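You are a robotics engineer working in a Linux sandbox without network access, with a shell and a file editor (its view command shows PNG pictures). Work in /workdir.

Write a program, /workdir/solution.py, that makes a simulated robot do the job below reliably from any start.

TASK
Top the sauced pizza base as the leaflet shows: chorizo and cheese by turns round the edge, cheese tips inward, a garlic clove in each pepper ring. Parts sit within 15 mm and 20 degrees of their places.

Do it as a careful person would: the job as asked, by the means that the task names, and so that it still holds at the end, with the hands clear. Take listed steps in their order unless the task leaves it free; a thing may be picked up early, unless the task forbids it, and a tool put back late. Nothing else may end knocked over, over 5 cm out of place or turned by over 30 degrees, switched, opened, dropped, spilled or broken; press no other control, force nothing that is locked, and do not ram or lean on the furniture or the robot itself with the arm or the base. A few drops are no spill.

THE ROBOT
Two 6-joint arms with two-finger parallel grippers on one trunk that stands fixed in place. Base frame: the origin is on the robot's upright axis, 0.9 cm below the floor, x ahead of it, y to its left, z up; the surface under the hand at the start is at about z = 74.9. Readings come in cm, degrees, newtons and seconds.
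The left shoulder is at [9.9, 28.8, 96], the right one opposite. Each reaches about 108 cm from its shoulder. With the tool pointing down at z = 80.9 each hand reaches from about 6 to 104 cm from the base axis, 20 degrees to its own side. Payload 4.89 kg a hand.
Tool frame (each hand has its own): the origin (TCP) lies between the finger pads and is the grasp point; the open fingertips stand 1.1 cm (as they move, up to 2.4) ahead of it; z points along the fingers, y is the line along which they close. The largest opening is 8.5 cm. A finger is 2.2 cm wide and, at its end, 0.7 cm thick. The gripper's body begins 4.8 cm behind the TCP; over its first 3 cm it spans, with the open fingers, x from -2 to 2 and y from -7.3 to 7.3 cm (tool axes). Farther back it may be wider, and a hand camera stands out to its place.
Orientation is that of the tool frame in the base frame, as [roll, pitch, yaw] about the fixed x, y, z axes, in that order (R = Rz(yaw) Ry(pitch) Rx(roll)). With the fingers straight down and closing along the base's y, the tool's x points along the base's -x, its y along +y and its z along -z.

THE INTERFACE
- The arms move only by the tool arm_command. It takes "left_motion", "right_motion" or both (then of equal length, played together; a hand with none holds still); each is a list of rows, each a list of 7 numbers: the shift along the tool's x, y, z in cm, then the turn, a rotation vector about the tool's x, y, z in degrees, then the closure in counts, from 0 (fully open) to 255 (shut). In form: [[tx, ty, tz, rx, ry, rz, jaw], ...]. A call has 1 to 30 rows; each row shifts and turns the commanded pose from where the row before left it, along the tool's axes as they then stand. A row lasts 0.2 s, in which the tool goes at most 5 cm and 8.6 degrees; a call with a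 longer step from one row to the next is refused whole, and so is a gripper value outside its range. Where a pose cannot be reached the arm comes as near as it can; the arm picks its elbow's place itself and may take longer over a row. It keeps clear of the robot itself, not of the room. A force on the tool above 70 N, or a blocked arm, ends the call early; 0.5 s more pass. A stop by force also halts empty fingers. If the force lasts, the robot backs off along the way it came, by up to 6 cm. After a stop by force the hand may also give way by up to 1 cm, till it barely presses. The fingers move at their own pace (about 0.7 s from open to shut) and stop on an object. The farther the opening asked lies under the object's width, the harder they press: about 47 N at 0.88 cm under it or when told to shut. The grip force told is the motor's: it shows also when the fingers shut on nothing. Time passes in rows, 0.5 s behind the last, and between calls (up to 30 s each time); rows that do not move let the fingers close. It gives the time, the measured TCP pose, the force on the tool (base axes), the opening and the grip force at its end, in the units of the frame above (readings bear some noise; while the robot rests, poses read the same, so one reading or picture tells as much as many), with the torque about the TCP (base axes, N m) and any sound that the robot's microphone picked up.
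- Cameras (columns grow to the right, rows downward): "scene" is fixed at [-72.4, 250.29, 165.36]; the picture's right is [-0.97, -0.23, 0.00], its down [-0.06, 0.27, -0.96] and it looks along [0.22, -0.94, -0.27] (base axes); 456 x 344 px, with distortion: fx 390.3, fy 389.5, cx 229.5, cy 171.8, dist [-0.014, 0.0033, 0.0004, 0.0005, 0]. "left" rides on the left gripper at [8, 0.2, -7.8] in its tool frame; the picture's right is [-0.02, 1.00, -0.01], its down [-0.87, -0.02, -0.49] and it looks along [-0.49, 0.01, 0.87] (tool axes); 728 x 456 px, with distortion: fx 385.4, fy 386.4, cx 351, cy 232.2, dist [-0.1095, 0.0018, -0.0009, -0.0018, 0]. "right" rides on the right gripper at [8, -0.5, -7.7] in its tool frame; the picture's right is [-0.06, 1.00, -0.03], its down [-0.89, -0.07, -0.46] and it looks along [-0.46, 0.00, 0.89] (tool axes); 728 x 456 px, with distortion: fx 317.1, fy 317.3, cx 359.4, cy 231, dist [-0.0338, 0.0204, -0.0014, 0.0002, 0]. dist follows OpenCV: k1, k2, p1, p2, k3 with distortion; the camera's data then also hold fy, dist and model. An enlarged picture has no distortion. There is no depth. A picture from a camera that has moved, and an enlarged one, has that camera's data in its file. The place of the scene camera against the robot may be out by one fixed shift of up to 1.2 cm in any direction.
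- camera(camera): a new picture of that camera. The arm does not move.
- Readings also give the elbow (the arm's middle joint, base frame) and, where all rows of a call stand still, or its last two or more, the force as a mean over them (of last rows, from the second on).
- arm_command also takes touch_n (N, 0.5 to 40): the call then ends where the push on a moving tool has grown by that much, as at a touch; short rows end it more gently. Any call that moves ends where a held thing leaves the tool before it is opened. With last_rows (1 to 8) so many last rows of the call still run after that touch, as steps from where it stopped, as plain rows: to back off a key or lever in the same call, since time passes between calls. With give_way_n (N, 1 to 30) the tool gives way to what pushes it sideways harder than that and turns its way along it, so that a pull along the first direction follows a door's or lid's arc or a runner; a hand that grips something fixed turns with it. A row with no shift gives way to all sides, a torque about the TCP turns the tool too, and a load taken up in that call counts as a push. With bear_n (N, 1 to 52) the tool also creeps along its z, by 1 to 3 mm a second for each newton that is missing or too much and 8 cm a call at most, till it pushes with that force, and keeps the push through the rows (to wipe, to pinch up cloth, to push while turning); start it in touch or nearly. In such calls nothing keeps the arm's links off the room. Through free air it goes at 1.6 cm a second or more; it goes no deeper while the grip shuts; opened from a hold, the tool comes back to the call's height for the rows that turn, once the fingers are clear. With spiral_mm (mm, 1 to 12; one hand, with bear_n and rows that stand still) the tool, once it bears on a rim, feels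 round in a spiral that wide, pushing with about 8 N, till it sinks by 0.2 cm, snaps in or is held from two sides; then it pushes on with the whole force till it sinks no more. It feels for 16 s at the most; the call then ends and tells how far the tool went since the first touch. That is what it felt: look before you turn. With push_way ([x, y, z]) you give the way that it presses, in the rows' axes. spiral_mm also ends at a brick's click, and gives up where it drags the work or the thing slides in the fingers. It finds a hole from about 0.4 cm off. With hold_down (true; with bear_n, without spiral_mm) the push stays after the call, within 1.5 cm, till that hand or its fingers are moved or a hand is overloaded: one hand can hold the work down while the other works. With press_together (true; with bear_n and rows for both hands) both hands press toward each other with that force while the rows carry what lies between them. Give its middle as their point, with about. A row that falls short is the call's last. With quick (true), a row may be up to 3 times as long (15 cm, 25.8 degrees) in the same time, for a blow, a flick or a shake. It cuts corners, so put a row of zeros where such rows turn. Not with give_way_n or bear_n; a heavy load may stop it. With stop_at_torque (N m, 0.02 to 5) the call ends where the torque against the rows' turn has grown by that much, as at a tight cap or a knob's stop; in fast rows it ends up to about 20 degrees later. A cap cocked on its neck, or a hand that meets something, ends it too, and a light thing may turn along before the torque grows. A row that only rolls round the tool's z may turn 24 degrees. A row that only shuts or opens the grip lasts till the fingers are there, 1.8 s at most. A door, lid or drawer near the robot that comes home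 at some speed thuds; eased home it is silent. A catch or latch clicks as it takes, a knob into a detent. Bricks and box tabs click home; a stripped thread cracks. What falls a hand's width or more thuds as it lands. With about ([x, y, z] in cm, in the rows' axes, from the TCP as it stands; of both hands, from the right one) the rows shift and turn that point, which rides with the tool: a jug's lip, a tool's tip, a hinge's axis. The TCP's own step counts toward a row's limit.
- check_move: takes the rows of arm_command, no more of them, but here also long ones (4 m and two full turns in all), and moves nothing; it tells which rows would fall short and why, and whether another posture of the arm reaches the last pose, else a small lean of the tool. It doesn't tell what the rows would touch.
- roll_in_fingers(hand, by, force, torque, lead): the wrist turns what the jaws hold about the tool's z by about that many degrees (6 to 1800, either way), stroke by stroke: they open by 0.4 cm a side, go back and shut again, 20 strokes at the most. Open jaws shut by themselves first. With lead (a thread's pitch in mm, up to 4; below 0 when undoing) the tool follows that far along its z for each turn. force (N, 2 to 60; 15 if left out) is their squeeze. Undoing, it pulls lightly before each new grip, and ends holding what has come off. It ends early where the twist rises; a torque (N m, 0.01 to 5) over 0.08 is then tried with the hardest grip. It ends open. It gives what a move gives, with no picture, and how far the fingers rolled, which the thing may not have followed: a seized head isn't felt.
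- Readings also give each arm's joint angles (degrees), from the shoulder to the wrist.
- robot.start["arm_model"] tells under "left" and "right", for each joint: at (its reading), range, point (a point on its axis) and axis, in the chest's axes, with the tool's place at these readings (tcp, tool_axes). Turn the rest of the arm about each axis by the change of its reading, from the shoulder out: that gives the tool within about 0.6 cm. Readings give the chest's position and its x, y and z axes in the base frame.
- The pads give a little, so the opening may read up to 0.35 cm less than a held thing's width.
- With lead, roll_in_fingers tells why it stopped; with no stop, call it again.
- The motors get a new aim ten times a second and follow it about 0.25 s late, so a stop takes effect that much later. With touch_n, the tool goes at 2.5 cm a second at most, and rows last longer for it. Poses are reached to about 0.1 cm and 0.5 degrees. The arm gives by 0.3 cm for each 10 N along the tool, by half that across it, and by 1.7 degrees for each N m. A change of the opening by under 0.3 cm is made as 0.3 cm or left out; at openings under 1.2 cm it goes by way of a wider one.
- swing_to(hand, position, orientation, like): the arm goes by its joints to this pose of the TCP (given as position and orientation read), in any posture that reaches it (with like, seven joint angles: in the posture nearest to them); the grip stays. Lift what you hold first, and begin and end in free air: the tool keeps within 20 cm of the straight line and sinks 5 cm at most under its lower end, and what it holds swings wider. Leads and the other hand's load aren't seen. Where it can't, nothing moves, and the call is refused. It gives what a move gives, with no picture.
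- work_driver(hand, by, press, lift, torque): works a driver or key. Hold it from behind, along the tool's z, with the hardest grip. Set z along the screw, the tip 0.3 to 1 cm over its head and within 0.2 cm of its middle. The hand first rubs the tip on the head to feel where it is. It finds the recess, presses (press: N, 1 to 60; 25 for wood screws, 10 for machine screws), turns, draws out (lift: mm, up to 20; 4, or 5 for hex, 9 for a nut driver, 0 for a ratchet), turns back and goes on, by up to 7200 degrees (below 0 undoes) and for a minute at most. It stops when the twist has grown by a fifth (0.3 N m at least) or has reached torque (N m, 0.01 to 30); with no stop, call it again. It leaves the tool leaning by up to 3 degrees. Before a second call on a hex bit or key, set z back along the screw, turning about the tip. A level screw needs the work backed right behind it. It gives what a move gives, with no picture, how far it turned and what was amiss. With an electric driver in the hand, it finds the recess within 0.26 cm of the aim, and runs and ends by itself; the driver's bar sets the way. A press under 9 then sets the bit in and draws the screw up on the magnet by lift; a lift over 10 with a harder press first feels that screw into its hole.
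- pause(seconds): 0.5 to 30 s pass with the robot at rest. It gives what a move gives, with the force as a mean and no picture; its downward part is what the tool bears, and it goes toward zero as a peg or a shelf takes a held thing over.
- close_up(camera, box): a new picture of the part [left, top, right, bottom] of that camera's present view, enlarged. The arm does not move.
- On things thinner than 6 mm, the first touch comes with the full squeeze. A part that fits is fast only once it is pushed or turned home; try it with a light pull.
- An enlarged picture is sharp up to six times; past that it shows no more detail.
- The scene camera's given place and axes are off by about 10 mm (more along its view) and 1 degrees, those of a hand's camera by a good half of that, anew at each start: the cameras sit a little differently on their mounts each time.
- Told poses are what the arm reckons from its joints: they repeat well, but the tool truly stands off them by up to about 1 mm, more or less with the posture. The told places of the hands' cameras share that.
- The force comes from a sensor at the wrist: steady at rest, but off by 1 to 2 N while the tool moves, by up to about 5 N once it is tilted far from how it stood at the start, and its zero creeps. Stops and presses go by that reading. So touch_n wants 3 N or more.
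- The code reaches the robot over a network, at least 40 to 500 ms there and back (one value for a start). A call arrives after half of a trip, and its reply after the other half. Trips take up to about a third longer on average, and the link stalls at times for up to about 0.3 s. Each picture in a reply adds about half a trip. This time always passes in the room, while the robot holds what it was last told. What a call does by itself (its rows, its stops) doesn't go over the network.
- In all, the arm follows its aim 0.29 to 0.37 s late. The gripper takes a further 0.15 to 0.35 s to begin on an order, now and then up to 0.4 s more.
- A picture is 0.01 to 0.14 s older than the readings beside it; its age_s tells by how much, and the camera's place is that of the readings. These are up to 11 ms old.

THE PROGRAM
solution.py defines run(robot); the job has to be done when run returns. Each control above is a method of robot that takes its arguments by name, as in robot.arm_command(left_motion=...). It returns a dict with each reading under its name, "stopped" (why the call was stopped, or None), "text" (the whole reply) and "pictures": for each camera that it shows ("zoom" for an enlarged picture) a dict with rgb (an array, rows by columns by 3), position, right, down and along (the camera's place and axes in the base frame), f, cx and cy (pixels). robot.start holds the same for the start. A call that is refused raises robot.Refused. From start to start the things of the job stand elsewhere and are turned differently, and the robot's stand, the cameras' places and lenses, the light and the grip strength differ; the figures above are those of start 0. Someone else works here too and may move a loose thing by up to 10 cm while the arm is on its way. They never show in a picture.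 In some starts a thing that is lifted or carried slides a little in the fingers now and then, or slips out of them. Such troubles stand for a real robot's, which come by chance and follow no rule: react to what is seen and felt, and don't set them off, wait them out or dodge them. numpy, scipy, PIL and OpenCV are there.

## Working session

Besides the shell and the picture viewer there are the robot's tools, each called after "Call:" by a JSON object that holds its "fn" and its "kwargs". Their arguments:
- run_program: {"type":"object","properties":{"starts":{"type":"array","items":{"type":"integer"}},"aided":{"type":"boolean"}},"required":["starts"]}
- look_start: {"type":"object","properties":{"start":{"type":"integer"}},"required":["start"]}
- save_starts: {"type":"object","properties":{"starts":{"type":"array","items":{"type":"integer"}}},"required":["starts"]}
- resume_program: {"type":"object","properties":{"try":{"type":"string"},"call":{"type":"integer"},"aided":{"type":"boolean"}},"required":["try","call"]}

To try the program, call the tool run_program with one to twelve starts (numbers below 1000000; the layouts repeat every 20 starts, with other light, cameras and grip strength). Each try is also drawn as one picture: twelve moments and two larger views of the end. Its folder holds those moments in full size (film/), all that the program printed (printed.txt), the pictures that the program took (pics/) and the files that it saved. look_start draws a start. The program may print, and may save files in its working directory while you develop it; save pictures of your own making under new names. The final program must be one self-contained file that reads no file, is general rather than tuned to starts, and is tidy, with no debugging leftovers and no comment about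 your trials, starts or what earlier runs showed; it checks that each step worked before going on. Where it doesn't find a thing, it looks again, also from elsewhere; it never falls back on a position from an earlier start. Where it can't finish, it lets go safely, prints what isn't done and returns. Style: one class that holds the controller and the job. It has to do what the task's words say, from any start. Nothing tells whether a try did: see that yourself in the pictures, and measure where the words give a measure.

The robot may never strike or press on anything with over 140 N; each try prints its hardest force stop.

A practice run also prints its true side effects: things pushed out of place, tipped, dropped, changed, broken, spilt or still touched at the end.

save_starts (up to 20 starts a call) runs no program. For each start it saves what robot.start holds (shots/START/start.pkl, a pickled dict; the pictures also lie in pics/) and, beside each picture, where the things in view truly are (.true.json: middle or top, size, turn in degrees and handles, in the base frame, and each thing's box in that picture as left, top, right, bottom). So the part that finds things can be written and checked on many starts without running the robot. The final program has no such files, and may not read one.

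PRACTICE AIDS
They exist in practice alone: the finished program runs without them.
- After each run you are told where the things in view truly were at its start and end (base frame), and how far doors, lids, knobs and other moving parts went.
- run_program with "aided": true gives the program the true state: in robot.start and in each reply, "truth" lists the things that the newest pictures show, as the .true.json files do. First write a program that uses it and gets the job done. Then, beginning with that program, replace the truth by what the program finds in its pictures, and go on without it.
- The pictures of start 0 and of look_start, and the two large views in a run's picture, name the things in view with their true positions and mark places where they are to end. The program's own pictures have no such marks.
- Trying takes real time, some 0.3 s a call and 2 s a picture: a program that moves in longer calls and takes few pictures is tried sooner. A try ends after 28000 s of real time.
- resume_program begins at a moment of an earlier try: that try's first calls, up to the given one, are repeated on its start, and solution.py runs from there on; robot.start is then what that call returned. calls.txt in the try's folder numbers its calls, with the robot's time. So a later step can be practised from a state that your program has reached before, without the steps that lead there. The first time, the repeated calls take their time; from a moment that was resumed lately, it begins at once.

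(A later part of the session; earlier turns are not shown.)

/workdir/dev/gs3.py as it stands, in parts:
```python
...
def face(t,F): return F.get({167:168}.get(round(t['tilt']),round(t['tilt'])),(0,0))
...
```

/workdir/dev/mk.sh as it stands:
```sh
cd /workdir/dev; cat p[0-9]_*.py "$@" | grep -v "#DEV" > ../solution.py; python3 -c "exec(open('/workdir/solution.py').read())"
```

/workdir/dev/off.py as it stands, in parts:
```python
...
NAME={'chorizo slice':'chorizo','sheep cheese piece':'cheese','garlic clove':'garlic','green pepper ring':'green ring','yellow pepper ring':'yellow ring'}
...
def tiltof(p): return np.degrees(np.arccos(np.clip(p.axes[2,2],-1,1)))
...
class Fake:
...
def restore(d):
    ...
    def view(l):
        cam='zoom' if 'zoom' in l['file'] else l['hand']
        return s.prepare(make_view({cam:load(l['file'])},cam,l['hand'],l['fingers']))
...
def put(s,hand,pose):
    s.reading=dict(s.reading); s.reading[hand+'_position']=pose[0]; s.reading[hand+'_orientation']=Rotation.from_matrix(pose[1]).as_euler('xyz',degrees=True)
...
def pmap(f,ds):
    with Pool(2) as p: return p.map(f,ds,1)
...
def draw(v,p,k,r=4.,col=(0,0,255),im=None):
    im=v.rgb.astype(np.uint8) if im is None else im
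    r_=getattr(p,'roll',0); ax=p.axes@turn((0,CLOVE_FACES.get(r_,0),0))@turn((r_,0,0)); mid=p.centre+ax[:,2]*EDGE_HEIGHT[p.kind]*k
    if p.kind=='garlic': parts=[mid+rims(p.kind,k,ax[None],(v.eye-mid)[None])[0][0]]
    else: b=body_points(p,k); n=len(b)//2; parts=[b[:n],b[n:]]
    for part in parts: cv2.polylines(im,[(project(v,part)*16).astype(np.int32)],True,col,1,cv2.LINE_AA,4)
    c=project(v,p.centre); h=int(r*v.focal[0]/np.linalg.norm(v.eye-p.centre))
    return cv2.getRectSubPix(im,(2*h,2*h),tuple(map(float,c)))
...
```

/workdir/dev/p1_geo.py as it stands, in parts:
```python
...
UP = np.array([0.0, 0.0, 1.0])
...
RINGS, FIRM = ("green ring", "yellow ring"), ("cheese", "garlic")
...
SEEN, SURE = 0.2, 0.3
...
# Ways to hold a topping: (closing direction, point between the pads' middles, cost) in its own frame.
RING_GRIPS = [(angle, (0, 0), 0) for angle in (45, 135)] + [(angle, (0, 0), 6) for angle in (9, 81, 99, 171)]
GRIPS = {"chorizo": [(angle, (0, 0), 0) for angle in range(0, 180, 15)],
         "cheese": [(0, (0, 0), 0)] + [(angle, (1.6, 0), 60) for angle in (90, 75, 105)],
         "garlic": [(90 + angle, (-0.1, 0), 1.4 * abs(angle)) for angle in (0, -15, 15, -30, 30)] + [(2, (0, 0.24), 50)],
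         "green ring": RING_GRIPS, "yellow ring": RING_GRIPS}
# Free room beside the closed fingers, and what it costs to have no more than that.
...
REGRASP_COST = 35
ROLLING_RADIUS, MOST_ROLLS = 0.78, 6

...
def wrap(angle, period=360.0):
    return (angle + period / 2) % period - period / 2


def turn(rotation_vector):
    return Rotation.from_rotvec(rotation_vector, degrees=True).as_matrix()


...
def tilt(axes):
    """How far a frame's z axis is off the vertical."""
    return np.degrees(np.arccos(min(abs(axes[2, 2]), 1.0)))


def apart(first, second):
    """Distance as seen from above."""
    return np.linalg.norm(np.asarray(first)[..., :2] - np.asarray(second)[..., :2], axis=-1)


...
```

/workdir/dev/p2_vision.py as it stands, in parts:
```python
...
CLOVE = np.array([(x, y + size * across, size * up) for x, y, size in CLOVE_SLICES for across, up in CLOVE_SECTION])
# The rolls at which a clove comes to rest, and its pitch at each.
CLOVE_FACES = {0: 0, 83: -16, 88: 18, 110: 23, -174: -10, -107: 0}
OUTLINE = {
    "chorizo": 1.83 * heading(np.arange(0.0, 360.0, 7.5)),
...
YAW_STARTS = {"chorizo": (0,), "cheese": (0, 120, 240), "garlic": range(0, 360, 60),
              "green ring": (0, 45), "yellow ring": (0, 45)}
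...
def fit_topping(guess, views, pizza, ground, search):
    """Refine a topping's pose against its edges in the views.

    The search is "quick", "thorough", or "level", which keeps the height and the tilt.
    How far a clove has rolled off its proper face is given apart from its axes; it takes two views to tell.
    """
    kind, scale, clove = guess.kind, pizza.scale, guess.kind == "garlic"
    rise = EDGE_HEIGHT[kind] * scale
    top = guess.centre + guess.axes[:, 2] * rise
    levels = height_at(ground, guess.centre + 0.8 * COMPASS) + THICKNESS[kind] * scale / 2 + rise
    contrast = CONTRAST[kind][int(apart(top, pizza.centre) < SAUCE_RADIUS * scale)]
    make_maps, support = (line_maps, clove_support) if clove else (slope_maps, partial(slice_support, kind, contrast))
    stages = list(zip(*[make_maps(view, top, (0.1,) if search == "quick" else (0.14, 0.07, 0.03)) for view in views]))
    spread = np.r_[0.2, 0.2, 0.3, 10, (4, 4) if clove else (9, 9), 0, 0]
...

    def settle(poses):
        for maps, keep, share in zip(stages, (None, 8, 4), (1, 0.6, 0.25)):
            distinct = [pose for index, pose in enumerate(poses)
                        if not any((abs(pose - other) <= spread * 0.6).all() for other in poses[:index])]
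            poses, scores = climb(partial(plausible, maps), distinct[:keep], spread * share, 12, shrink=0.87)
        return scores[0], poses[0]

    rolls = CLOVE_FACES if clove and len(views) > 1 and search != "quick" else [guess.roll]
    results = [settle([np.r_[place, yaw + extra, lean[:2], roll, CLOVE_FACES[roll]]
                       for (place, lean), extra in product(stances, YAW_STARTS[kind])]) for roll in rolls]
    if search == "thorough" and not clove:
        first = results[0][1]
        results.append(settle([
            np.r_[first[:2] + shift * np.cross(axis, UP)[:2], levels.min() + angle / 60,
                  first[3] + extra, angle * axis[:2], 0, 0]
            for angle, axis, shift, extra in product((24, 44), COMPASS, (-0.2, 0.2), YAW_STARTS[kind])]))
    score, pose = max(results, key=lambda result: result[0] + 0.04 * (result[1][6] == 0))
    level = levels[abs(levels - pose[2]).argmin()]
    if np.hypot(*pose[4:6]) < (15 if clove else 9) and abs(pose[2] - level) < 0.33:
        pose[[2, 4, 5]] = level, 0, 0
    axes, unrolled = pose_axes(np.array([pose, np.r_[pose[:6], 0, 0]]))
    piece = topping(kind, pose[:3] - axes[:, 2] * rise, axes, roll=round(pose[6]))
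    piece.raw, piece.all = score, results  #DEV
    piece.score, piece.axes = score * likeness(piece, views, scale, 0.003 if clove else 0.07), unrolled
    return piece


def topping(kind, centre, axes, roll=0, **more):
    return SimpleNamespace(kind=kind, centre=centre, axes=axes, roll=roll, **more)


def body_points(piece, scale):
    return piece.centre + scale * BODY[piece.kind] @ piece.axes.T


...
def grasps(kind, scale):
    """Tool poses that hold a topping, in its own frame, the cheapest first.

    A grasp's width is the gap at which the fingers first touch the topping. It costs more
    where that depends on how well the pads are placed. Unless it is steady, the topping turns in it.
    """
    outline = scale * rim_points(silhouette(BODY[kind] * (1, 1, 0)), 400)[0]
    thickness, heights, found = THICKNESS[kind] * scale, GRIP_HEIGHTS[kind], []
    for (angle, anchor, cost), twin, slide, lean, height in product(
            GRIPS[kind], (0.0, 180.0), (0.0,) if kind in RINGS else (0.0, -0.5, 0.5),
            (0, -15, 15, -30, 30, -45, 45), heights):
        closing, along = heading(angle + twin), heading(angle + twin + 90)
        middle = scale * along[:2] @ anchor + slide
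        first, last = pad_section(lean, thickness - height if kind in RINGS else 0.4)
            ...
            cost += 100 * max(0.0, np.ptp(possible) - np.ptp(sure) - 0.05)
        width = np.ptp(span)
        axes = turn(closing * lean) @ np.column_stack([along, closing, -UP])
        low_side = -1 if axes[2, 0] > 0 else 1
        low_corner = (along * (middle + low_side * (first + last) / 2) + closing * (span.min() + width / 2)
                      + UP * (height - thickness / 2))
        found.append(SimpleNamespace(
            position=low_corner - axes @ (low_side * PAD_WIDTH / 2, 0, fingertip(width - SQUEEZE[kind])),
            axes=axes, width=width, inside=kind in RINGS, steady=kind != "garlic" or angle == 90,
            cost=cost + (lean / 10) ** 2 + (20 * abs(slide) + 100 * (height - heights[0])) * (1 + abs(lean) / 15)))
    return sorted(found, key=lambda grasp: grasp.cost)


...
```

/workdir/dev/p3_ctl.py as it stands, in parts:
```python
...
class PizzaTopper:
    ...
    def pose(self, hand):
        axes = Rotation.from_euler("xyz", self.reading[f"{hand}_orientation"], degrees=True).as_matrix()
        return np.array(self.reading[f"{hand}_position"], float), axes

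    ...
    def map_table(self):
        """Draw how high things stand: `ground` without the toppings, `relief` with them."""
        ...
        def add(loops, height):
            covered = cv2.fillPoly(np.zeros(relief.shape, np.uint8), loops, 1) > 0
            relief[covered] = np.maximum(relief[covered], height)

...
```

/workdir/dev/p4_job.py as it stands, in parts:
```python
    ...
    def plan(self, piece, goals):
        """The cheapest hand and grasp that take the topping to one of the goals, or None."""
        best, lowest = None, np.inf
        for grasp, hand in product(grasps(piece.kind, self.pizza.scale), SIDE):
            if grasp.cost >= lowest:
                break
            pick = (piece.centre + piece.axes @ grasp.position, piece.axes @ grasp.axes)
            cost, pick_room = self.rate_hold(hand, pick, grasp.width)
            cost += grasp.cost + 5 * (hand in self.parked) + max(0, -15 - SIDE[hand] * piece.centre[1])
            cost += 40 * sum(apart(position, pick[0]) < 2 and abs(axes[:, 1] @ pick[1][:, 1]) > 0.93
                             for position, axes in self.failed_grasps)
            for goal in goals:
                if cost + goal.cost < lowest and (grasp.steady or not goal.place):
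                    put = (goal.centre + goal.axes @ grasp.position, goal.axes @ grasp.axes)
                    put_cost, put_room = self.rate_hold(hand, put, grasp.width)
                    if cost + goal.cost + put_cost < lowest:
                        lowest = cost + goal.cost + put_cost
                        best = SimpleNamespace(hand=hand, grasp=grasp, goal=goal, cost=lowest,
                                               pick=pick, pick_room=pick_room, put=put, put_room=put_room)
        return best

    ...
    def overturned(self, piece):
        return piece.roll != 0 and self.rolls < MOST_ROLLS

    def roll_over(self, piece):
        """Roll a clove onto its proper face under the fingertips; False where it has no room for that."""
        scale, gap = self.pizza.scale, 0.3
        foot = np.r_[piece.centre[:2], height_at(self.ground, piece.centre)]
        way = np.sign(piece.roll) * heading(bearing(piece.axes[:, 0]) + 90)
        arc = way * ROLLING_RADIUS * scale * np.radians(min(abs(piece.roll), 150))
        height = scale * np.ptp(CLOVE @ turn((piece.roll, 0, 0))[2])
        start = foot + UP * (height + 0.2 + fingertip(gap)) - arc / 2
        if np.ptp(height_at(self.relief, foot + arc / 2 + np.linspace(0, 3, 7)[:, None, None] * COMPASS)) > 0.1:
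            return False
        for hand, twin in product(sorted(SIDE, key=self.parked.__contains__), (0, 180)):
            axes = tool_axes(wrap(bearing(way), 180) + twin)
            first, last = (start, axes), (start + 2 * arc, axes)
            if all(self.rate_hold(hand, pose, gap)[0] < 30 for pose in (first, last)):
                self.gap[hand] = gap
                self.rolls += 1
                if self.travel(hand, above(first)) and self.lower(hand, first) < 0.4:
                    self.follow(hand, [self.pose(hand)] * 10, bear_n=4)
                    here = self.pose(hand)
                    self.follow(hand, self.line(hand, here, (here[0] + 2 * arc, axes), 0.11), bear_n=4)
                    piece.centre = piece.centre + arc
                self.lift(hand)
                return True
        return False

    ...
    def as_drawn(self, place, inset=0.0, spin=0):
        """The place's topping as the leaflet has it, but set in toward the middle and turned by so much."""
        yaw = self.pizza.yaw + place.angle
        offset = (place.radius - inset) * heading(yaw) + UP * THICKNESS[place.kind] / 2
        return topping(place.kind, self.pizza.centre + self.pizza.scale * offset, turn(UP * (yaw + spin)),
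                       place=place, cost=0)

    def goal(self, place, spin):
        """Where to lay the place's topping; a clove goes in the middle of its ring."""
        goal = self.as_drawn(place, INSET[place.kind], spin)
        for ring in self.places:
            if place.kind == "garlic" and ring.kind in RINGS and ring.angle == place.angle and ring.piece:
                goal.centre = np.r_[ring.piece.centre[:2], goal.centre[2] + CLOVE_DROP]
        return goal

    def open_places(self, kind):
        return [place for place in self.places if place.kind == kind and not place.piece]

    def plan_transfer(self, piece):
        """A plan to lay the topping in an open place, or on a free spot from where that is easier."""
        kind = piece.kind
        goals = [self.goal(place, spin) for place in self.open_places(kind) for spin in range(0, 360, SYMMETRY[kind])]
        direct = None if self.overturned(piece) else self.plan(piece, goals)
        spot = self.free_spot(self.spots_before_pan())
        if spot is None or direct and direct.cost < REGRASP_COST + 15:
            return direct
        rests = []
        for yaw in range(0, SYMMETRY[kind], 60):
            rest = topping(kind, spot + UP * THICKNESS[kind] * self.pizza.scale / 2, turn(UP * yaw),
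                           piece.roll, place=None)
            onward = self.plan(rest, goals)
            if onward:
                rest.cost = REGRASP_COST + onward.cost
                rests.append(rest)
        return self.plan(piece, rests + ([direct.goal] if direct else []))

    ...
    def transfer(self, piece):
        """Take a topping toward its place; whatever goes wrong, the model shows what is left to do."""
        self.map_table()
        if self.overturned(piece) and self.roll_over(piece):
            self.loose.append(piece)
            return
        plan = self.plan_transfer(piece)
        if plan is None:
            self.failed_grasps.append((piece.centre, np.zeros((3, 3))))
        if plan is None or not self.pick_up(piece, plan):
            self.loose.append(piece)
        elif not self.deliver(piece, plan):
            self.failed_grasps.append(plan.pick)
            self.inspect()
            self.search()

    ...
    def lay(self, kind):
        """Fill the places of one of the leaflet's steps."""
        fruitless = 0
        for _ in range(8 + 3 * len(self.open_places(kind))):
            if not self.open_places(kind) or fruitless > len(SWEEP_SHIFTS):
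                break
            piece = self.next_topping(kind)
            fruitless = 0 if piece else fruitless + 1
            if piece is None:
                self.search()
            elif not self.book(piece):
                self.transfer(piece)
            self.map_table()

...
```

```bash
cd /workdir/dev && mkdir -p old4 && cp p[1-4]_*.py old4/ && python3 - <<'E'
p='p2_vision.py'; s=open(p).read()
def rep(a,b):
    global s
    assert s.count(a)==1,(s.count(a),a)
    s=s.replace(a,b)
rep("""# The rolls at which a clove comes to rest, and its pitch at each.
CLOVE_FACES = {0: 0, 83: -16, 88: 18, 110: 23, -174: -10, -107: 0}
""","""# The rolls and pitches near which a clove comes to rest, its proper face first.
CLOVE_FACES = ((0, 0), (83, -16), (98, 20), (170, 10), (-174, -10), (-107, 0), (-75, 0))
""")
rep("""    How far a clove has rolled off its proper face is given apart from its axes; it takes two views to tell.
""","""    The face that a clove lies on is given apart from its axes; it takes two views to tell.
""")
rep("""    def settle(poses):
        for maps, keep, share in zip(stages, (None, 8, 4), (1, 0.6, 0.25)):
""","""    def settle(poses):
        spread[6:] = (7, 5) if poses[0][6] else 0
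        for maps, keep, share in zip(stages, (None, 8, 4), (1, 0.6, 0.25)):
""")
rep("""    rolls = CLOVE_FACES if clove and len(views) > 1 and search != "quick" else [guess.roll]
    results = [settle([np.r_[place, yaw + extra, lean[:2], roll, CLOVE_FACES[roll]]
                       for (place, lean), extra in product(stances, YAW_STARTS[kind])]) for roll in rolls]
""","""    faces = CLOVE_FACES if clove and len(views) > 1 and search != "quick" else [guess.face]
    results = [settle([np.r_[place, yaw + extra, lean[:2], face]
                       for (place, lean), extra in product(stances, YAW_STARTS[kind])]) for face in faces]
""")
rep("axes, roll=round(pose[6]))","axes, wrap(pose[6:]))")
rep("""def topping(kind, centre, axes, roll=0, **more):
    return SimpleNamespace(kind=kind, centre=centre, axes=axes, roll=roll, **more)
""","""def topping(kind, centre, axes, face=CLOVE_FACES[0], **more):
    return SimpleNamespace(kind=kind, centre=centre, axes=axes, face=face, roll=face[0], **more)
""")
rep("""    where that depends on how well the pads are placed. Unless it is steady, the topping turns in it.
""","""    where that depends on how well the pads are placed.
""")
rep("""axes=axes, width=width, inside=kind in RINGS, steady=kind != "garlic" or angle == 90,""","""axes=axes, angle=angle, width=width, inside=kind in RINGS,""")
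open(p,'w').write(s)

p='p1_geo.py'; s=open(p).read()
rep("""         "garlic": [(90 + angle, (-0.1, 0), 1.4 * abs(angle)) for angle in (0, -15, 15, -30, 30)] + [(2, (0, 0.24), 50)],
""","""         "garlic": [(CROSSWISE + angle, (-0.1, 0), 1.4 * abs(angle)) for angle in (0, -15, 15, -30, 30)]
         + [(LENGTHWISE, (0, CLOVE_BEND), 50)],
""")
rep("""RING_GRIPS = [""","""CROSSWISE, LENGTHWISE, CLOVE_BEND = 90, 2, 0.24
RING_GRIPS = [""")
rep("ROLLING_RADIUS, MOST_ROLLS = 0.78, 6","ROLLING_RADIUS, MOST_ROLLS = 0.78, 10")
open(p,'w').write(s)

p='p4_job.py'; s=open(p).read()
rep("(grasp.steady or not goal.place):","goal.grip in (None, grasp.angle):")
rep("""                       place=place, cost=0)
""","""                       place=place, cost=0, grip=CROSSWISE if place.kind == "garlic" else None)
""")
rep("""    def plan_transfer(self, piece):
""","""    def plan_tipping(self, piece, spot):
        \"\"\"A plan to take a clove that lies upside down by its ends and lay it on its side there, or None.\"\"\"
        mirrored = topping(piece.kind, piece.centre - 2 * CLOVE_BEND * piece.axes[:, 1], piece.axes)
        tipping = turn((-75, 0, 0))
        plan = self.plan(mirrored, [topping(piece.kind, spot + 1.55 * UP, turn(UP * yaw) @ tipping,
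                                            place=None, cost=0, grip=LENGTHWISE) for yaw in range(0, 360, 60)])
        if plan is None or plan.pick_room < 0.3:
            return None
        plan.goal.axes = plan.goal.axes @ tipping.T
        self.rolls += 1
        return plan

    def plan_transfer(self, piece):
""")
rep("""            return direct
        rests = []
""","""            return direct
        tipping = self.overturned(piece) and upside_down(piece) and self.plan_tipping(piece, spot)
        if tipping:
            return tipping
        rests = []
""")
rep("""                           piece.roll, place=None)""","""                           piece.face, place=None, grip=None)""")
rep("""        if self.overturned(piece) and self.roll_over(piece):""","""        if self.overturned(piece) and not upside_down(piece) and self.roll_over(piece):""")
rep("np.radians(min(abs(piece.roll), 150))","np.radians(abs(piece.roll))")
rep("Roll a clove onto its proper face under the fingertips; False where it has no room for that.","Roll a clove from its side onto its proper face under the fingertips; False where it has no room.")
rep("range(8 + 3 * len(self.open_places(kind)))","range(16 + 3 * len(self.open_places(kind)))")
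open(p,'w').write(s)
p='p2_vision.py'; s=open(p).read()
rep("""def body_points(piece, scale):""","""def upside_down(piece):
    return abs(piece.roll) > 140


def body_points(piece, scale):""")
open(p,'w').write(s)
p='off.py'; s=open(p).read()
rep("r_=getattr(p,'roll',0); ax=p.axes@turn((0,CLOVE_FACES.get(r_,0),0))@turn((r_,0,0))","r_,p_=getattr(p,'face',(0,0)); ax=p.axes@turn((0,p_,0))@turn((r_,0,0))")
open(p,'w').write(s)
E
cat > t36.py <<'E'
from off import *
def one(d):
    s=restore(d); out=[]
    if s.pizza is None: return out
    s.places=[]; s.loose=[]; s.map_table()
    for g,idx,search,p in s.fits:
        if g.kind!='garlic' or len(idx)<2: continue
        V=[s.view(s.log[j]) for j in idx]
        q=fit_topping(topping('garlic',g.centre,g.axes),V,s.pizza,s.ground,search)
        tr=[t for t in s.log[idx[-1]]['truth'] if 'garlic' in t['name'] and apart(t['centre'],q.centre)<1.2]
        out.append((d[-13:],idx,round(q.score,2),q.face,np.array([r[0] for r in q.all]),tr[0]['tilt'] if tr else None,search))
    return out
R=sum(pmap(one,sorted(glob.glob('/workdir/runs/%s_*'%sys.argv[1]))),[])
for mode in ('thorough','level'):
    flat=[r for r in R if r[5] is not None and r[5]<6 and r[6]==mode]
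    print(mode,len(flat),'flat; min score',min(r[2] for r in flat),'margins',np.sort([r[4][0]-r[4][1:].max() for r in flat])[:12])
    print(' others',np.sort([r[2] for r in R if r[5] is None and r[6]==mode and r[3][0]])[::-1][:12])
seen=set()
for r in R:
    if r[5] is not None and (r[5]>5 or r[3][0]!=0) and (r[0],r[5],r[1][0]//20) not in seen: print(*r); seen.add((r[0],r[5],r[1][0]//20))
E
time python3 t36.py '03[13]' | head -60
```

```text
thorough 129 flat; min score 0.37 margins [-0.03 -0.03  0.    0.    0.    0.01  0.01  0.01  0.02  0.02  0.02  0.02]
 others [0.23 0.19 0.15]
level 200 flat; min score 0.47 margins [-0.05 -0.05 -0.05 -0.05 -0.05 -0.05 -0.05 -0.04 -0.04 -0.04 -0.04 -0.04]
 others [0.61 0.6  0.59 0.58]
/031_start121 [65, 66] 0.37 [104.99  27.58] [0.24 0.35 0.38 0.35 0.33 0.26 0.27] 108 thorough
/031_start121 [99, 100] 0.41 [106.83  22.75] [0.23 0.38 0.42 0.36 0.29 0.35 0.23] 108 thorough
/031_start121 [149, 150] 0.39 [109.26  26.  ] [0.25 0.36 0.4  0.35 0.34 0.32 0.24] 108 thorough
/031_start121 [250, 251] 0.42 [108.66  23.92] [0.22 0.41 0.42 0.37 0.36 0.34 0.23] 108 thorough
/031_start121 [318, 319] 0.42 [109.94  26.28] [0.23 0.33 0.43 0.36 0.32 0.28 0.23] 108 thorough
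/031_start121 [321, 322] 0.41 [116.08  24.92] [0.24 0.3  0.42 0.35 0.33 0.28 0.23] 108 thorough
/031_start121 [369, 370] 0.38 [103.94  20.9 ] [0.21 0.3  0.39 0.35 0.32 0.29 0.23] 108 thorough
/031_start121 [389, 390] 0.39 [101.88  25.34] [0.23 0.33 0.39 0.36 0.36 0.34 0.24] 108 thorough
/031_start122 [144, 145] 0.57 [-47.51  -8.51] [0.52 0.51 0.38 0.39 0.39 0.44 0.57] 0 level
/031_start126 [86, 87] 0.57 [-40.25  -6.89] [0.52 0.48 0.45 0.4  0.4  0.37 0.57] 0 level
/031_start128 [123, 124] 0.57 [-33.07  -6.02] [0.52 0.53 0.47 0.43 0.44 0.42 0.57] 0 level
/031_start133 [101, 102] 0.58 [-46.65  -9.53] [0.53 0.51 0.37 0.4  0.4  0.47 0.58] 0 level
/031_start135 [124, 125] 0.55 [-41.66  -2.96] [0.5  0.48 0.37 0.38 0.4  0.51 0.55] 0 level
/031_start136 [86, 87] 0.54 [-44.73 -11.  ] [0.5  0.47 0.43 0.41 0.42 0.4  0.54] 0 level
/031_start138 [148, 149] 0.57 [-40.47  -8.53] [0.53 0.53 0.41 0.39 0.39 0.42 0.57] 0 level
/033_start142 [123, 124] 0.62 [-44.02  -3.88] [0.58 0.57 0.4  0.44 0.43 0.55 0.62] 0 level
033_start5041 [65, 66] 0.37 [ 78.02 -18.61] [0.2  0.38 0.33 0.23 0.24 0.31 0.31] 83 thorough
033_start5061 [87, 88] 0.41 [111.06  22.77] [0.26 0.39 0.41 0.35 0.35 0.35 0.27] 108 thorough
033_start5061 [101, 102] 0.39 [93.42 24.62] [0.28 0.37 0.4  0.24 0.23 0.29 0.27] 96 thorough
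033_start5061 [144, 145] 0.58 [-38.75 -11.69] [0.54 0.56 0.42 0.45 0.45 0.47 0.58] 0 level
033_start5101 [70, 71] 0.41 [-176.81   -8.53] [0.25 0.33 0.32 0.39 0.41 0.24 0.24] 168 thorough
033_start5101 [104, 105] 0.4 [-167.25   -6.3 ] [0.28 0.31 0.32 0.35 0.4  0.23 0.24] 168 thorough
033_start5101 [124, 125] 0.38 [-170.3    -9.16] [0.27 0.31 0.3  0.35 0.38 0.25 0.25] 168 thorough
033_start5101 [146, 147] 0.41 [-171.19  -10.27] [0.24 0.32 0.28 0.34 0.41 0.23 0.24] 168 thorough
033_start5201 [65, 66] 0.41 [178.14 -10.14] [0.25 0.32 0.31 0.41 0.42 0.26 0.24] 168 thorough
033_start5201 [97, 98] 0.4 [-172.77   -8.95] [0.25 0.32 0.31 0.33 0.41 0.25 0.27] 168 thorough
033_start5201 [117, 118] 0.41 [169.3   -1.21] [0.24 0.32 0.31 0.41 0.39 0.28 0.24] 168 thorough
033_start5201 [137, 138] 0.4 [171.68  -4.26] [0.23 0.32 0.3  0.4  0.39 0.28 0.25] 168 thorough
033_start5201 [159, 160] 0.39 [-169.2    -7.81] [0.23 0.33 0.3  0.39 0.4  0.24 0.25] 168 thorough
033_start5201 [179, 180] 0.39 [-174.91   -6.14] [0.23 0.34 0.27 0.29 0.4  0.24 0.25] 168 thorough
033_start5201 [199, 200] 0.4 [171.84 -11.37] [0.23 0.3  0.31 0.39 0.41 0.24 0.24] 168 thorough
033_start5201 [204, 205] 0.47 [-179.16   -8.33] [0.26 0.3  0.26 0.47 0.47 0.32 0.31] 168 thorough
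033_start5201 [248, 249] 0.64 [-175.41  -15.61] [0.34 0.55 0.56 0.62 0.64 0.55 0.53] 168 level
033_start5201 [280, 281] 0.59 [-164.22  -15.08] [0.37 0.56 0.55 0.58 0.6  0.55 0.52] 168 level
033_start5241 [103, 104] 0.41 [173.46 -25.88] [0.29 0.26 0.27 0.28 0.41 0.32 0.37] 38 thorough
033_start5241 [103, 104] 0.46 [105.23  18.63] [0.3  0.43 0.46 0.41 0.43 0.35 0.35] 96 thorough
033_start5281 [65, 66] 0.47 [96.42 17.61] [0.33 0.44 0.48 0.33 0.34 0.42 0.43] 84 thorough
033_start5281 [81, 82] 0.38 [94.64 20.24] [0.27 0.27 0.39 0.23 0.26 0.3  0.34] 84 thorough
033_start5281 [105, 106] 0.36 [90.59 21.66] [0.23 0.36 0.37 0.23 0.24 0.32 0.31] 84 thorough
033_start5281 [127, 128] 0.36 [92.11 20.69] [0.2  0.28 0.36 0.25 0.25 0.32 0.3 ] 84 thorough
033_start5281 [149, 150] 0.38 [87.45 21.63] [0.19 0.29 0.38 0.26 0.32 0.31 0.3 ] 84 thorough
033_start5281 [273, 274] 0.39 [91.63 16.4 ] [0.19 0.35 0.39 0.26 0.24 0.34 0.31] 84 thorough
033_start5281 [295, 296] 0.41 [86.17 22.17] [0.3  0.4  0.41 0.26 0.23 0.3  0.3 ] 84 thorough
033_start5281 [319, 320] 0.36 [97.57 20.81] [0.19 0.3  0.36 0.27 0.24 0.32 0.3 ] 84 thorough
033_start5281 [339, 340] 0.37 [93.31 12.65] [0.21 0.31 0.37 0.26 0.24 0.32 0.31] 84 thorough
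033_start5281 [359, 360] 0.38 [88.28 23.86] [0.2  0.29 0.38 0.27 0.25 0.34 0.3 ] 84 thorough
real	7m24.332s
user	14m19.947s
sys	0m1.150s
```

```bash
cd /workdir/dev && python3 - <<'E'
p='p2_vision.py'; s=open(p).read()
def rep(b,a):
    global s
    assert s.count(a)==1,(s.count(a),a)
    s=s.replace(a,b)
rep("""# The rolls at which a clove comes to rest, and its pitch at each.
CLOVE_FACES = {0: 0, 83: -16, 90: 19, 110: 23, -174: -10, -107: 0, -75: 0}
""","""# The rolls and pitches near which a clove comes to rest, its proper face first.
CLOVE_FACES = ((0, 0), (83, -16), (98, 20), (170, 10), (-174, -10), (-107, 0), (-75, 0))
""")
rep("""    How far a clove has rolled off its proper face is given apart from its axes; it takes two views to tell.
""","""    The face that a clove lies on is given apart from its axes; it takes two views to tell.
""")
rep("""    def settle(poses):
        for maps, keep, share in zip(stages, (None, 8, 4), (1, 0.6, 0.25)):
""","""    def settle(poses):
        spread[6:] = (7, 5) if poses[0][6] else 0
        for maps, keep, share in zip(stages, (None, 8, 4), (1, 0.6, 0.25)):
""")
rep("""    rolls = CLOVE_FACES if clove and len(views) > 1 and search != "quick" else [guess.roll]
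    results = [settle([np.r_[place, yaw + extra, lean[:2], roll, CLOVE_FACES[roll]]
                       for (place, lean), extra in product(stances, YAW_STARTS[kind])]) for roll in rolls]
""","""    faces = CLOVE_FACES if clove and len(views) > 1 and search != "quick" else [guess.face]
    results = [settle([np.r_[place, yaw + extra, lean[:2], face]
                       for (place, lean), extra in product(stances, YAW_STARTS[kind])]) for face in faces]
""")
rep("axes, roll=round(pose[6]))","axes, wrap(pose[6:]))")
rep("""def topping(kind, centre, axes, roll=0, **more):
    return SimpleNamespace(kind=kind, centre=centre, axes=axes, roll=roll, **more)
""","""def topping(kind, centre, axes, face=CLOVE_FACES[0], **more):
    return SimpleNamespace(kind=kind, centre=centre, axes=axes, face=face, roll=face[0], **more)
""")
open(p,'w').write(s)
p='p4_job.py'; s=open(p).read()
rep("piece.roll, place=None, grip=None)","piece.face, place=None, grip=None)")
open(p,'w').write(s)
p='off.py'; s=open(p).read()
rep("r_=getattr(p,'roll',0); ax=p.axes@turn((0,CLOVE_FACES.get(r_,0),0))@turn((r_,0,0))","r_,p_=getattr(p,'face',(0,0)); ax=p.axes@turn((0,p_,0))@turn((r_,0,0))")
open(p,'w').write(s)
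E
sed -i 's/q.face,/(q.roll,),/' t36.py; sed -i "s/r\[1\]\[0\]\/\/20/r[3]/g" t36.py; time python3 t36.py '03[13]' | head -40
```

```text
thorough 129 flat; min score 0.37 margins [0.02 0.03 0.03 0.04 0.05 0.05 0.06 0.06 0.06 0.06 0.06 0.07]
 others [0.16]
level 200 flat; min score 0.47 margins [0.03 0.03 0.04 0.04 0.04 0.04 0.04 0.04 0.04 0.04 0.04 0.05]
 others []
/031_start121 [65, 66] 0.38 (110,) [0.24 0.25 0.35 0.39 0.26 0.21 0.27] 108 thorough
033_start5041 [65, 66] 0.37 (83,) [0.2  0.38 0.31 0.28 0.22 0.29 0.26] 83 thorough
033_start5061 [87, 88] 0.41 (110,) [0.26 0.29 0.39 0.41 0.27 0.23 0.27] 108 thorough
033_start5061 [101, 102] 0.39 (90,) [0.28 0.32 0.4  0.35 0.23 0.25 0.28] 96 thorough
033_start5101 [70, 71] 0.41 (-174,) [0.25 0.32 0.25 0.26 0.41 0.23 0.22] 168 thorough
033_start5201 [65, 66] 0.41 (-174,) [0.25 0.31 0.27 0.3  0.41 0.26 0.25] 168 thorough
033_start5241 [103, 104] 0.29 (0,) [0.29 0.26 0.26 0.27 0.28 0.28 0.27] 38 thorough
033_start5241 [103, 104] 0.45 (110,) [0.3  0.35 0.43 0.45 0.35 0.34 0.3 ] 96 thorough
033_start5241 [109, 110] 0.39 (90,) [0.28 0.3  0.39 0.33 0.24 0.25 0.32] 96 thorough
033_start5281 [65, 66] 0.47 (90,) [0.33 0.41 0.48 0.41 0.32 0.39 0.4 ] 84 thorough
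real	7m20.924s
user	14m15.188s
sys	0m1.254s
```

```bash
cd /workdir/dev && python3 - <<'E'
p='p2_vision.py'; s=open(p).read()
def rep(a,b):
    global s
    assert s.count(a)==1,(s.count(a),a)
    s=s.replace(a,b)
rep("""    if search == "thorough" and not clove:
""","""    if search == "thorough" and (not clove or SEEN < max(score for score, _ in results) < 1.2 * SURE):
""")
open(p,'w').write(s)
E
cat > t38.py <<'E'
from off import *
def one(d):
    try: s=restore(d)
    except Exception as e: return []
    out=[]
    if s.pizza is None: return out
    s.places=[]; s.loose=[]; s.map_table()
    for g,idx,search,p in s.fits:
        if g.kind!='garlic' or search!='thorough' or not .18<p.score<.39: continue
        V=[s.view(s.log[j]) for j in idx]
        q=fit_topping(topping('garlic',g.centre,g.axes),V,s.pizza,s.ground,search)
        tr=[t for t in s.log[idx[-1]]['truth'] if t['name'] in NAME and apart(t['centre'],q.centre)<1.8]
        if len(q.all)>len(CLOVE_FACES): out.append((d[-13:],idx,round(q.score,2),q.roll,round(tiltof(q)),np.array([r[0] for r in q.all]),[(t['name'][:6],t['tilt']) for t in tr]))
    return out
for r in sum(pmap(one,sorted(glob.glob('/workdir/runs/02[79]_*')+glob.glob('/workdir/runs/03[13]_*'))),[]): print(*r)
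E
time python3 t38.py | head -40
```

```text
s/029_start11 [32, 33] 0.24 110 0 [0.21 0.21 0.21 0.25 0.18 0.2  0.24 0.2 ] [('green ', 0)]
ns/029_start3 [38, 39] 0.21 0 8 [0.21 0.2  0.21 0.2  0.23 0.2  0.21 0.22] [('green ', 0)]
ns/029_start7 [99, 100] 0.44 0 0 [0.3  0.21 0.31 0.26 0.2  0.18 0.24 0.44] [('garlic', 0)]
ns/029_start9 [38, 39] 0.23 0 4 [0.23 0.21 0.19 0.22 0.19 0.2  0.2  0.23] [('yellow', 0)]
/031_start125 [32, 33] 0.2 0 3 [0.2  0.21 0.24 0.23 0.21 0.23 0.21 0.2 ] [('green ', 0)]
/031_start127 [32, 33] 0.18 0 0 [0.19 0.18 0.19 0.21 0.21 0.19 0.19 0.19] [('yellow', 0)]
/031_start137 [32, 33] 0.19 0 4 [0.19 0.21 0.2  0.2  0.19 0.2  0.22 0.19] [('green ', 0)]
/031_start138 [38, 39] 0.22 0 0 [0.22 0.2  0.19 0.23 0.2  0.2  0.19 0.22] [('green ', 25)]
033_start5041 [70, 71] 0.32 83 0 [0.21 0.33 0.24 0.25 0.25 0.24 0.24 0.24] [('garlic', 83)]
033_start5241 [103, 104] 0.42 0 37 [0.29 0.26 0.26 0.27 0.28 0.28 0.27 0.42] [('garlic', 38)]
real	0m27.412s
user	0m47.723s
sys	0m0.813s
```

```bash
cd /workdir/dev && for r in ../runs/03[13]_*; do grep -B9 -A1 '!! lost' $r/log.txt | grep "PLAN\|gap ask\|lost\|fit level\|lower" | tail -n 40 | sed "s/  */ /g; s/^/${r: -4} /" | cut -c1-150 | grep -v "^....\ .*fit level 2" ; done | head -90
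```

```text
t121 [412/173] PLAN chorizo left to 180.0 cost 0 grasp 0 dir 75 w 3.64 rooms 1.30 1.30 leans 0 0 t 0.6
t121 [414/174] fit level 1 chorizo (82.1 32.6 75.2) d (0.02 -0.02 0.00) yaw 25 (6) tilt 0 score 0.72 true-me (0.05 -0.05 0.11) yaw 4 tilt 0
t121 [415/174] gap ask 4.94 got 4.91 F 0.1 dt 2.3
t121 [417/174] gap ask 3.57 got 3.60 F 0.0 dt 1.8
t121 [419/175] fit level 1 chorizo (80.4 32.5 79.7) d (-1.70 -0.27 0.00) yaw 38 (4) tilt 0 score 0.20 true-me (1.70 0.33 -4.38) yaw 7 tilt 0
t121 [419/175] !! lost chorizo (82.1 32.7 81.8)
t125 [267/93] gap ask 6.77 got 6.84 F 0.0 dt 1.7
t125 [268/94] fit level 1 chorizo (77.3 -7.8 75.1) d (0.08 -0.09 0.00) yaw -40 (-7) tilt 0 score 0.54 true-me (-0.02 -0.04 -0.07) yaw 0 tilt 0
t125 [272/96] PLAN chorizo left to 120.0 cost 1 grasp 0 dir 45 w 3.77 rooms 1.30 1.30 leans 0 0 t 0.6
t125 [274/97] fit level 1 chorizo (65.8 34.4 75.0) d (-0.10 -0.00 0.00) yaw 38 (-7) tilt 0 score 0.69 true-me (0.07 -0.02 -0.06) yaw -7 tilt 0
t125 [275/97] gap ask 5.07 got 5.13 F 0.2 dt 1.7
t125 [277/97] gap ask 3.70 got 3.71 F 0.3 dt 1.6
t125 [279/98] fit level 1 chorizo (64.8 33.8 79.5) d (-1.07 -0.67 0.00) yaw 55 (-5) tilt 0 score 0.07 
t125 [279/98] !! lost chorizo (65.9 34.5 81.6)
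t125 [281/98] gap ask 4.47 got 4.52 F 0.1 dt 1.4
t126 [345/118] fit level 1 chorizo (71.7 -12.4 75.8) d (0.01 0.01 0.00) yaw 97 (-1) tilt 0 score 0.51 true-me (0.06 -0.01 -0.01) yaw 3 tilt 0
t126 [349/120] PLAN chorizo left to 300.0 cost 5 grasp 2 dir 75 w 3.65 rooms 1.30 1.30 leans 15 15 t 0.2
t126 [351/121] fit level 1 chorizo (72.9 21.9 75.7) d (0.06 0.04 0.00) yaw 15 (6) tilt 0 score 0.59 true-me (-0.04 -0.09 0.05) yaw 7 tilt 0
t126 [352/121] gap ask 4.95 got 4.91 F 0.0 dt 1.9
t126 [353/121] lower left -0.10 (0.3 1.5 0.0)
t126 [354/121] gap ask 3.58 got 3.64 F 0.5 dt 1.7
t126 [356/122] fit level 1 chorizo (72.4 22.3 80.2) d (-0.47 0.43 0.00) yaw 25 (1) tilt 0 score 0.04 true-me (0.49 -0.46 -4.36) yaw -5 tilt 0
t126 [356/122] !! lost chorizo (72.7 21.8 82.5)
t126 [358/122] gap ask 4.35 got 4.32 F 0.0 dt 1.7
t133 [308/115] fit level 1 chorizo (80.1 -2.4 75.4) d (-0.03 0.04 0.00) yaw -59 (5) tilt 0 score 0.55 true-me (-0.01 0.05 -0.04) yaw 5 tilt 0
t133 [312/117] PLAN chorizo left to 240.0 cost 5 grasp 2 dir 75 w 3.36 rooms 1.30 1.30 leans 7 15 t 1.0
t133 [314/118] fit level 1 chorizo (72.3 26.7 75.4) d (-0.11 0.08 0.00) yaw 11 (6) tilt 15 score 0.57 true-me (0.14 -0.10 -0.05) yaw -1 tilt 0
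t133 [315/118] gap ask 4.66 got 4.64 F 0.0 dt 2.0
t133 [316/118] lower left 0.09 (-1.3 0.2 -0.2)
t133 [317/118] gap ask 3.30 got 3.32 F 0.0 dt 1.7
t133 [319/119] fit level 1 chorizo (71.4 26.3 80.0) d (-0.90 -0.29 0.00) yaw -15 (-5) tilt 15 score 0.09 true-me (1.04 0.16 -4.63) yaw -4 tilt 0
t133 [319/119] !! lost chorizo (72.0 27.0 82.4)
t133 [321/119] gap ask 4.06 got 4.04 F 0.0 dt 1.5
t143 [212/77] PLAN garlic right to 270.0 cost 49 grasp 32 dir 90 w 1.45 rooms 1.30 0.45 leans 15 15 t 0.1
t143 [214/78] fit level 1 garlic (78.5 -33.0 75.4) d (-0.14 0.02 0.00) yaw -11 (-1) tilt 0 score 0.51 roll 0 true-me (0.21 0.05 -0.02) yaw 0 tilt 0
t143 [215/78] gap ask 2.75 got 2.76 F 0.1 dt 1.8
t143 [217/78] gap ask 1.47 got 1.48 F 0.1 dt 1.6
t143 [218/78] gap ask 1.40 got 1.36 F 0.1 dt 1.7
t143 [219/78] gap ask 1.28 got 1.27 F 0.0 dt 1.8
t143 [220/78] gap ask 1.19 got 1.24 F 1.3 dt 1.8
t143 [221/78] !! lost garlic (78.2 -33.0 82.3)
t144 [302/105] gap ask 6.55 got 6.56 F 0.2 dt 1.8
t144 [303/106] fit level 1 chorizo (73.8 8.0 75.8) d (0.03 0.00 0.00) yaw -48 (-4) tilt 0 score 0.46 true-me (0.06 -0.02 -0.02) yaw -6 tilt 0
t144 [307/108] PLAN chorizo left to 240.0 cost 2 grasp 0 dir 90 w 3.55 rooms 1.30 1.30 leans 0 0 t 0.6
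t144 [309/109] fit level 1 chorizo (58.5 46.3 75.8) d (-0.14 -0.03 0.00) yaw 34 (-2) tilt 0 score 0.66 true-me (0.10 -0.05 -0.09) yaw -2 tilt 0
t144 [310/109] gap ask 4.85 got 4.85 F 0.0 dt 2.3
t144 [312/109] gap ask 3.48 got 3.52 F 0.0 dt 1.8
t144 [314/110] fit level 1 chorizo (57.2 46.0 80.3) d (-1.47 -0.28 0.00) yaw 14 (-7) tilt 0 score 0.09 true-me (1.42 0.29 -4.59) yaw 3 tilt 0
t144 [314/110] !! lost chorizo (58.6 46.3 82.4)
5041 [318/107] gap ask 6.63 got 6.64 F 0.1 dt 2.0
5041 [319/108] fit level 1 chorizo (76.5 5.7 75.2) d (-0.03 0.05 0.00) yaw -38 (-1) tilt 0 score 0.45 true-me (0.01 -0.16 -0.03) yaw -1 tilt 0
5041 [323/110] PLAN chorizo left to 240.0 cost 2 grasp 0 dir 90 w 3.63 rooms 1.30 1.30 leans 0 0 t 0.4
5041 [325/111] fit level 1 chorizo (82.1 32.6 75.2) d (-0.06 0.01 0.00) yaw 26 (7) tilt 0 score 0.66 true-me (0.06 -0.05 0.13) yaw 3 tilt 0
5041 [326/111] gap ask 4.93 got 4.92 F 0.0 dt 2.5
5041 [328/111] gap ask 3.57 got 3.64 F 0.0 dt 1.8
5041 [330/112] fit level 1 chorizo (80.5 32.8 79.6) d (-1.75 0.17 0.00) yaw 7 (3) tilt 0 score 0.14 true-me (1.72 -0.21 -4.27) yaw 7 tilt 0
5041 [330/112] !! lost chorizo (82.2 32.6 81.7)
5041 [332/112] gap ask 4.33 got 4.32 F 0.0 dt 1.8
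5061 [115/48] PLAN yellow ring right to 90.0 cost 1 grasp 0 dir 45 w 2.32 rooms 1.30 1.30 leans 0 0 t 0.0
5061 [117/49] fit level 1 yellow ring (83.3 -31.8 75.3) d (0.02 -0.02 0.00) yaw -109 (2) tilt 0 score 0.57 true-me (0.06 -0.12 0.14) yaw -4 tilt 0
5061 [117/49] gap ask 0.92 got 0.99 F 0.1 dt 0.0
5061 [119/49] gap ask 2.67 got 2.72 F 0.0 dt 1.6
5061 [121/50] fit level 1 yellow ring (83.5 -33.6 79.7) d (0.09 -1.92 0.00) yaw -28 (-6) tilt 0 score 0.00 
5061 [121/50] !! lost yellow ring (83.4 -31.7 82.1)
5061 [123/50] gap ask 0.92 got 0.84 F 0.1 dt 1.6
5101 [574/207] fit level 1 cheese (68.0 -6.0 75.4) d (-0.01 -0.09 0.00) yaw -172 (1) tilt 0 score 0.76 true-me (0.01 -0.04 -0.06) yaw -1 tilt 0
5101 [578/209] PLAN cheese right to 30.0 cost 20 grasp 2 dir 0 w 3.87 rooms 1.30 0.45 leans 15 15 t 0.1
5101 [580/210] fit level 1 cheese (81.7 -54.1 74.1) d (0.07 -0.07 0.00) yaw 22 (1) tilt 0 score 0.60 true-me (-0.05 0.03 -0.00) yaw -0 tilt 0
5101 [581/210] gap ask 5.17 got 5.24 F 0.0 dt 2.2
5101 [582/210] lower left -0.13 (0.0 -0.4 0.0)
5101 [583/210] gap ask 3.89 got 3.91 F 0.0 dt 1.7
5101 [584/210] gap ask 3.83 got 3.84 F 1.4 dt 2.0
5101 [585/210] !! lost cheese (81.8 -54.3 80.6)
5101 [587/210] gap ask 4.57 got 4.56 F 0.0 dt 1.7
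5201 [583/225] gap ask 6.64 got 6.72 F 0.1 dt 1.9
5201 [584/226] fit level 1 chorizo (76.6 5.5 75.3) d (-0.03 -0.07 0.00) yaw -56 (-3) tilt 0 score 0.56 true-me (-0.05 0.00 -0.09) yaw -6 tilt 0
5201 [588/228] PLAN chorizo left to 240.0 cost 2 grasp 0 dir 45 w 3.64 rooms 1.30 1.30 leans 0 0 t 0.3
5201 [590/229] fit level 1 chorizo (52.1 5.8 74.0) d (-0.02 0.04 0.00) yaw 36 (4) tilt 0 score 0.73 true-me (-0.02 -0.00 -0.03) yaw 0 tilt 0
5201 [591/229] gap ask 4.94 got 4.91 F 0.2 dt 2.6
5201 [593/229] gap ask 3.57 got 3.60 F 0.0 dt 1.9
5201 [595/230] fit level 1 chorizo (50.5 6.7 78.5) d (-1.61 0.91 0.00) yaw 9 (7) tilt 0 score 0.08 true-me (1.63 -0.90 -4.48) yaw -3 tilt 0
5201 [595/230] !! lost chorizo (52.1 5.8 80.6)
5201 [597/230] gap ask 4.34 got 4.32 F 0.0 dt 1.9
5241 [360/131] PLAN chorizo left to 180.0 cost 0 grasp 0 dir 90 w 3.63 rooms 1.30 1.30 leans 0 0 t 0.8
5241 [362/132] fit level 1 chorizo (82.2 32.6 75.2) d (0.02 0.01 0.00) yaw 3 (-2) tilt 0 score 0.68 true-me (-0.10 0.03 0.13) yaw -4 tilt 0
5241 [363/132] gap ask 4.93 got 4.92 F 0.0 dt 2.2
5241 [365/132] gap ask 3.56 got 3.60 F 0.0 dt 2.0
5241 [367/133] fit level 1 chorizo (80.4 32.7 79.7) d (-1.77 0.15 0.00) yaw 18 (-1) tilt 0 score 0.15 true-me (1.71 0.03 -4.41) yaw -3 tilt 0
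5241 [367/133] !! lost chorizo (82.2 32.5 81.8)
5241 [369/133] gap ask 4.33 got 4.32 F 0.1 dt 1.6grep: warning: stray \ before white space
grep: warning: stray \ before white space
grep: warning: stray \ before white space
grep: warning: stray \ before white space
grep: warning: stray \ before white space
grep: warning: stray \ before white space
grep: warning: stray \ before white space
grep: warning: stray \ before white space
grep: warning: stray \ before white space
grep: warning: stray \ before white space
grep: warning: stray \ before white space
grep: warning: stray \ before white space
grep: warning: stray \ before white space
grep: warning: stray \ before white space
grep: warning: stray \ before white space
grep: warning: stray \ before white space
grep: warning: stray \ before white space
grep: warning: stray \ before white space
grep: warning: stray \ before white space
grep: warning: stray \ before white space
grep: warning: stray \ before white space
grep: warning: stray \ before white space
grep: warning: stray \ before white space
grep: warning: stray \ before white space
```

```bash
cd /workdir/dev && sh mk.sh devlog.py && cat > t39.py <<'E'
from off import *
s=restore('/workdir/runs/033_start5201'); 
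f=[f for f in s.fits if f[3].kind=='garlic' and f[3].roll==-174][0]; p=f[3]
for pl in s.places:
    if pl.kind not in RINGS: pl.piece=None
s.loose=[]; s.map_table()
for yaw in range(0,360,60):
    q=topping('garlic',p.centre,turn(UP*yaw)@p.axes,p.roll); t=time.time(); s.rolls=0
    pl=s.plan_transfer(q); print(yaw,pl.hand,'%.0f'%pl.cost,pl.grasp.angle,'%.0f'%pl.grasp.cost,pl.pick_room,pl.put_room,round(tilt(pl.pick[1])),round(tilt(pl.put[1])),pl.goal.centre,s.rolls,'%.1f'%(time.time()-t))
E
python3 t39.py
```

```text
0 left 66 90 0 0.9 1.3 0 0 [52.99 -6.   74.23] 0 2.2
60 left 122 2 101 0.9 0.9 30 45 [52.99 -6.   75.18] 1 0.3
120 left 64 90 0 1.3 1.3 0 0 [52.99 -6.   74.23] 0 2.1
180 left 121 2 101 0.9 0.9 30 45 [52.99 -6.   75.18] 1 0.5
240 left 61 90 0 1.3 1.3 0 0 [52.99 -6.   74.23] 0 2.0
300 left 62 90 0 1.3 1.3 0 0 [52.99 -6.   74.23] 0 2.0
```

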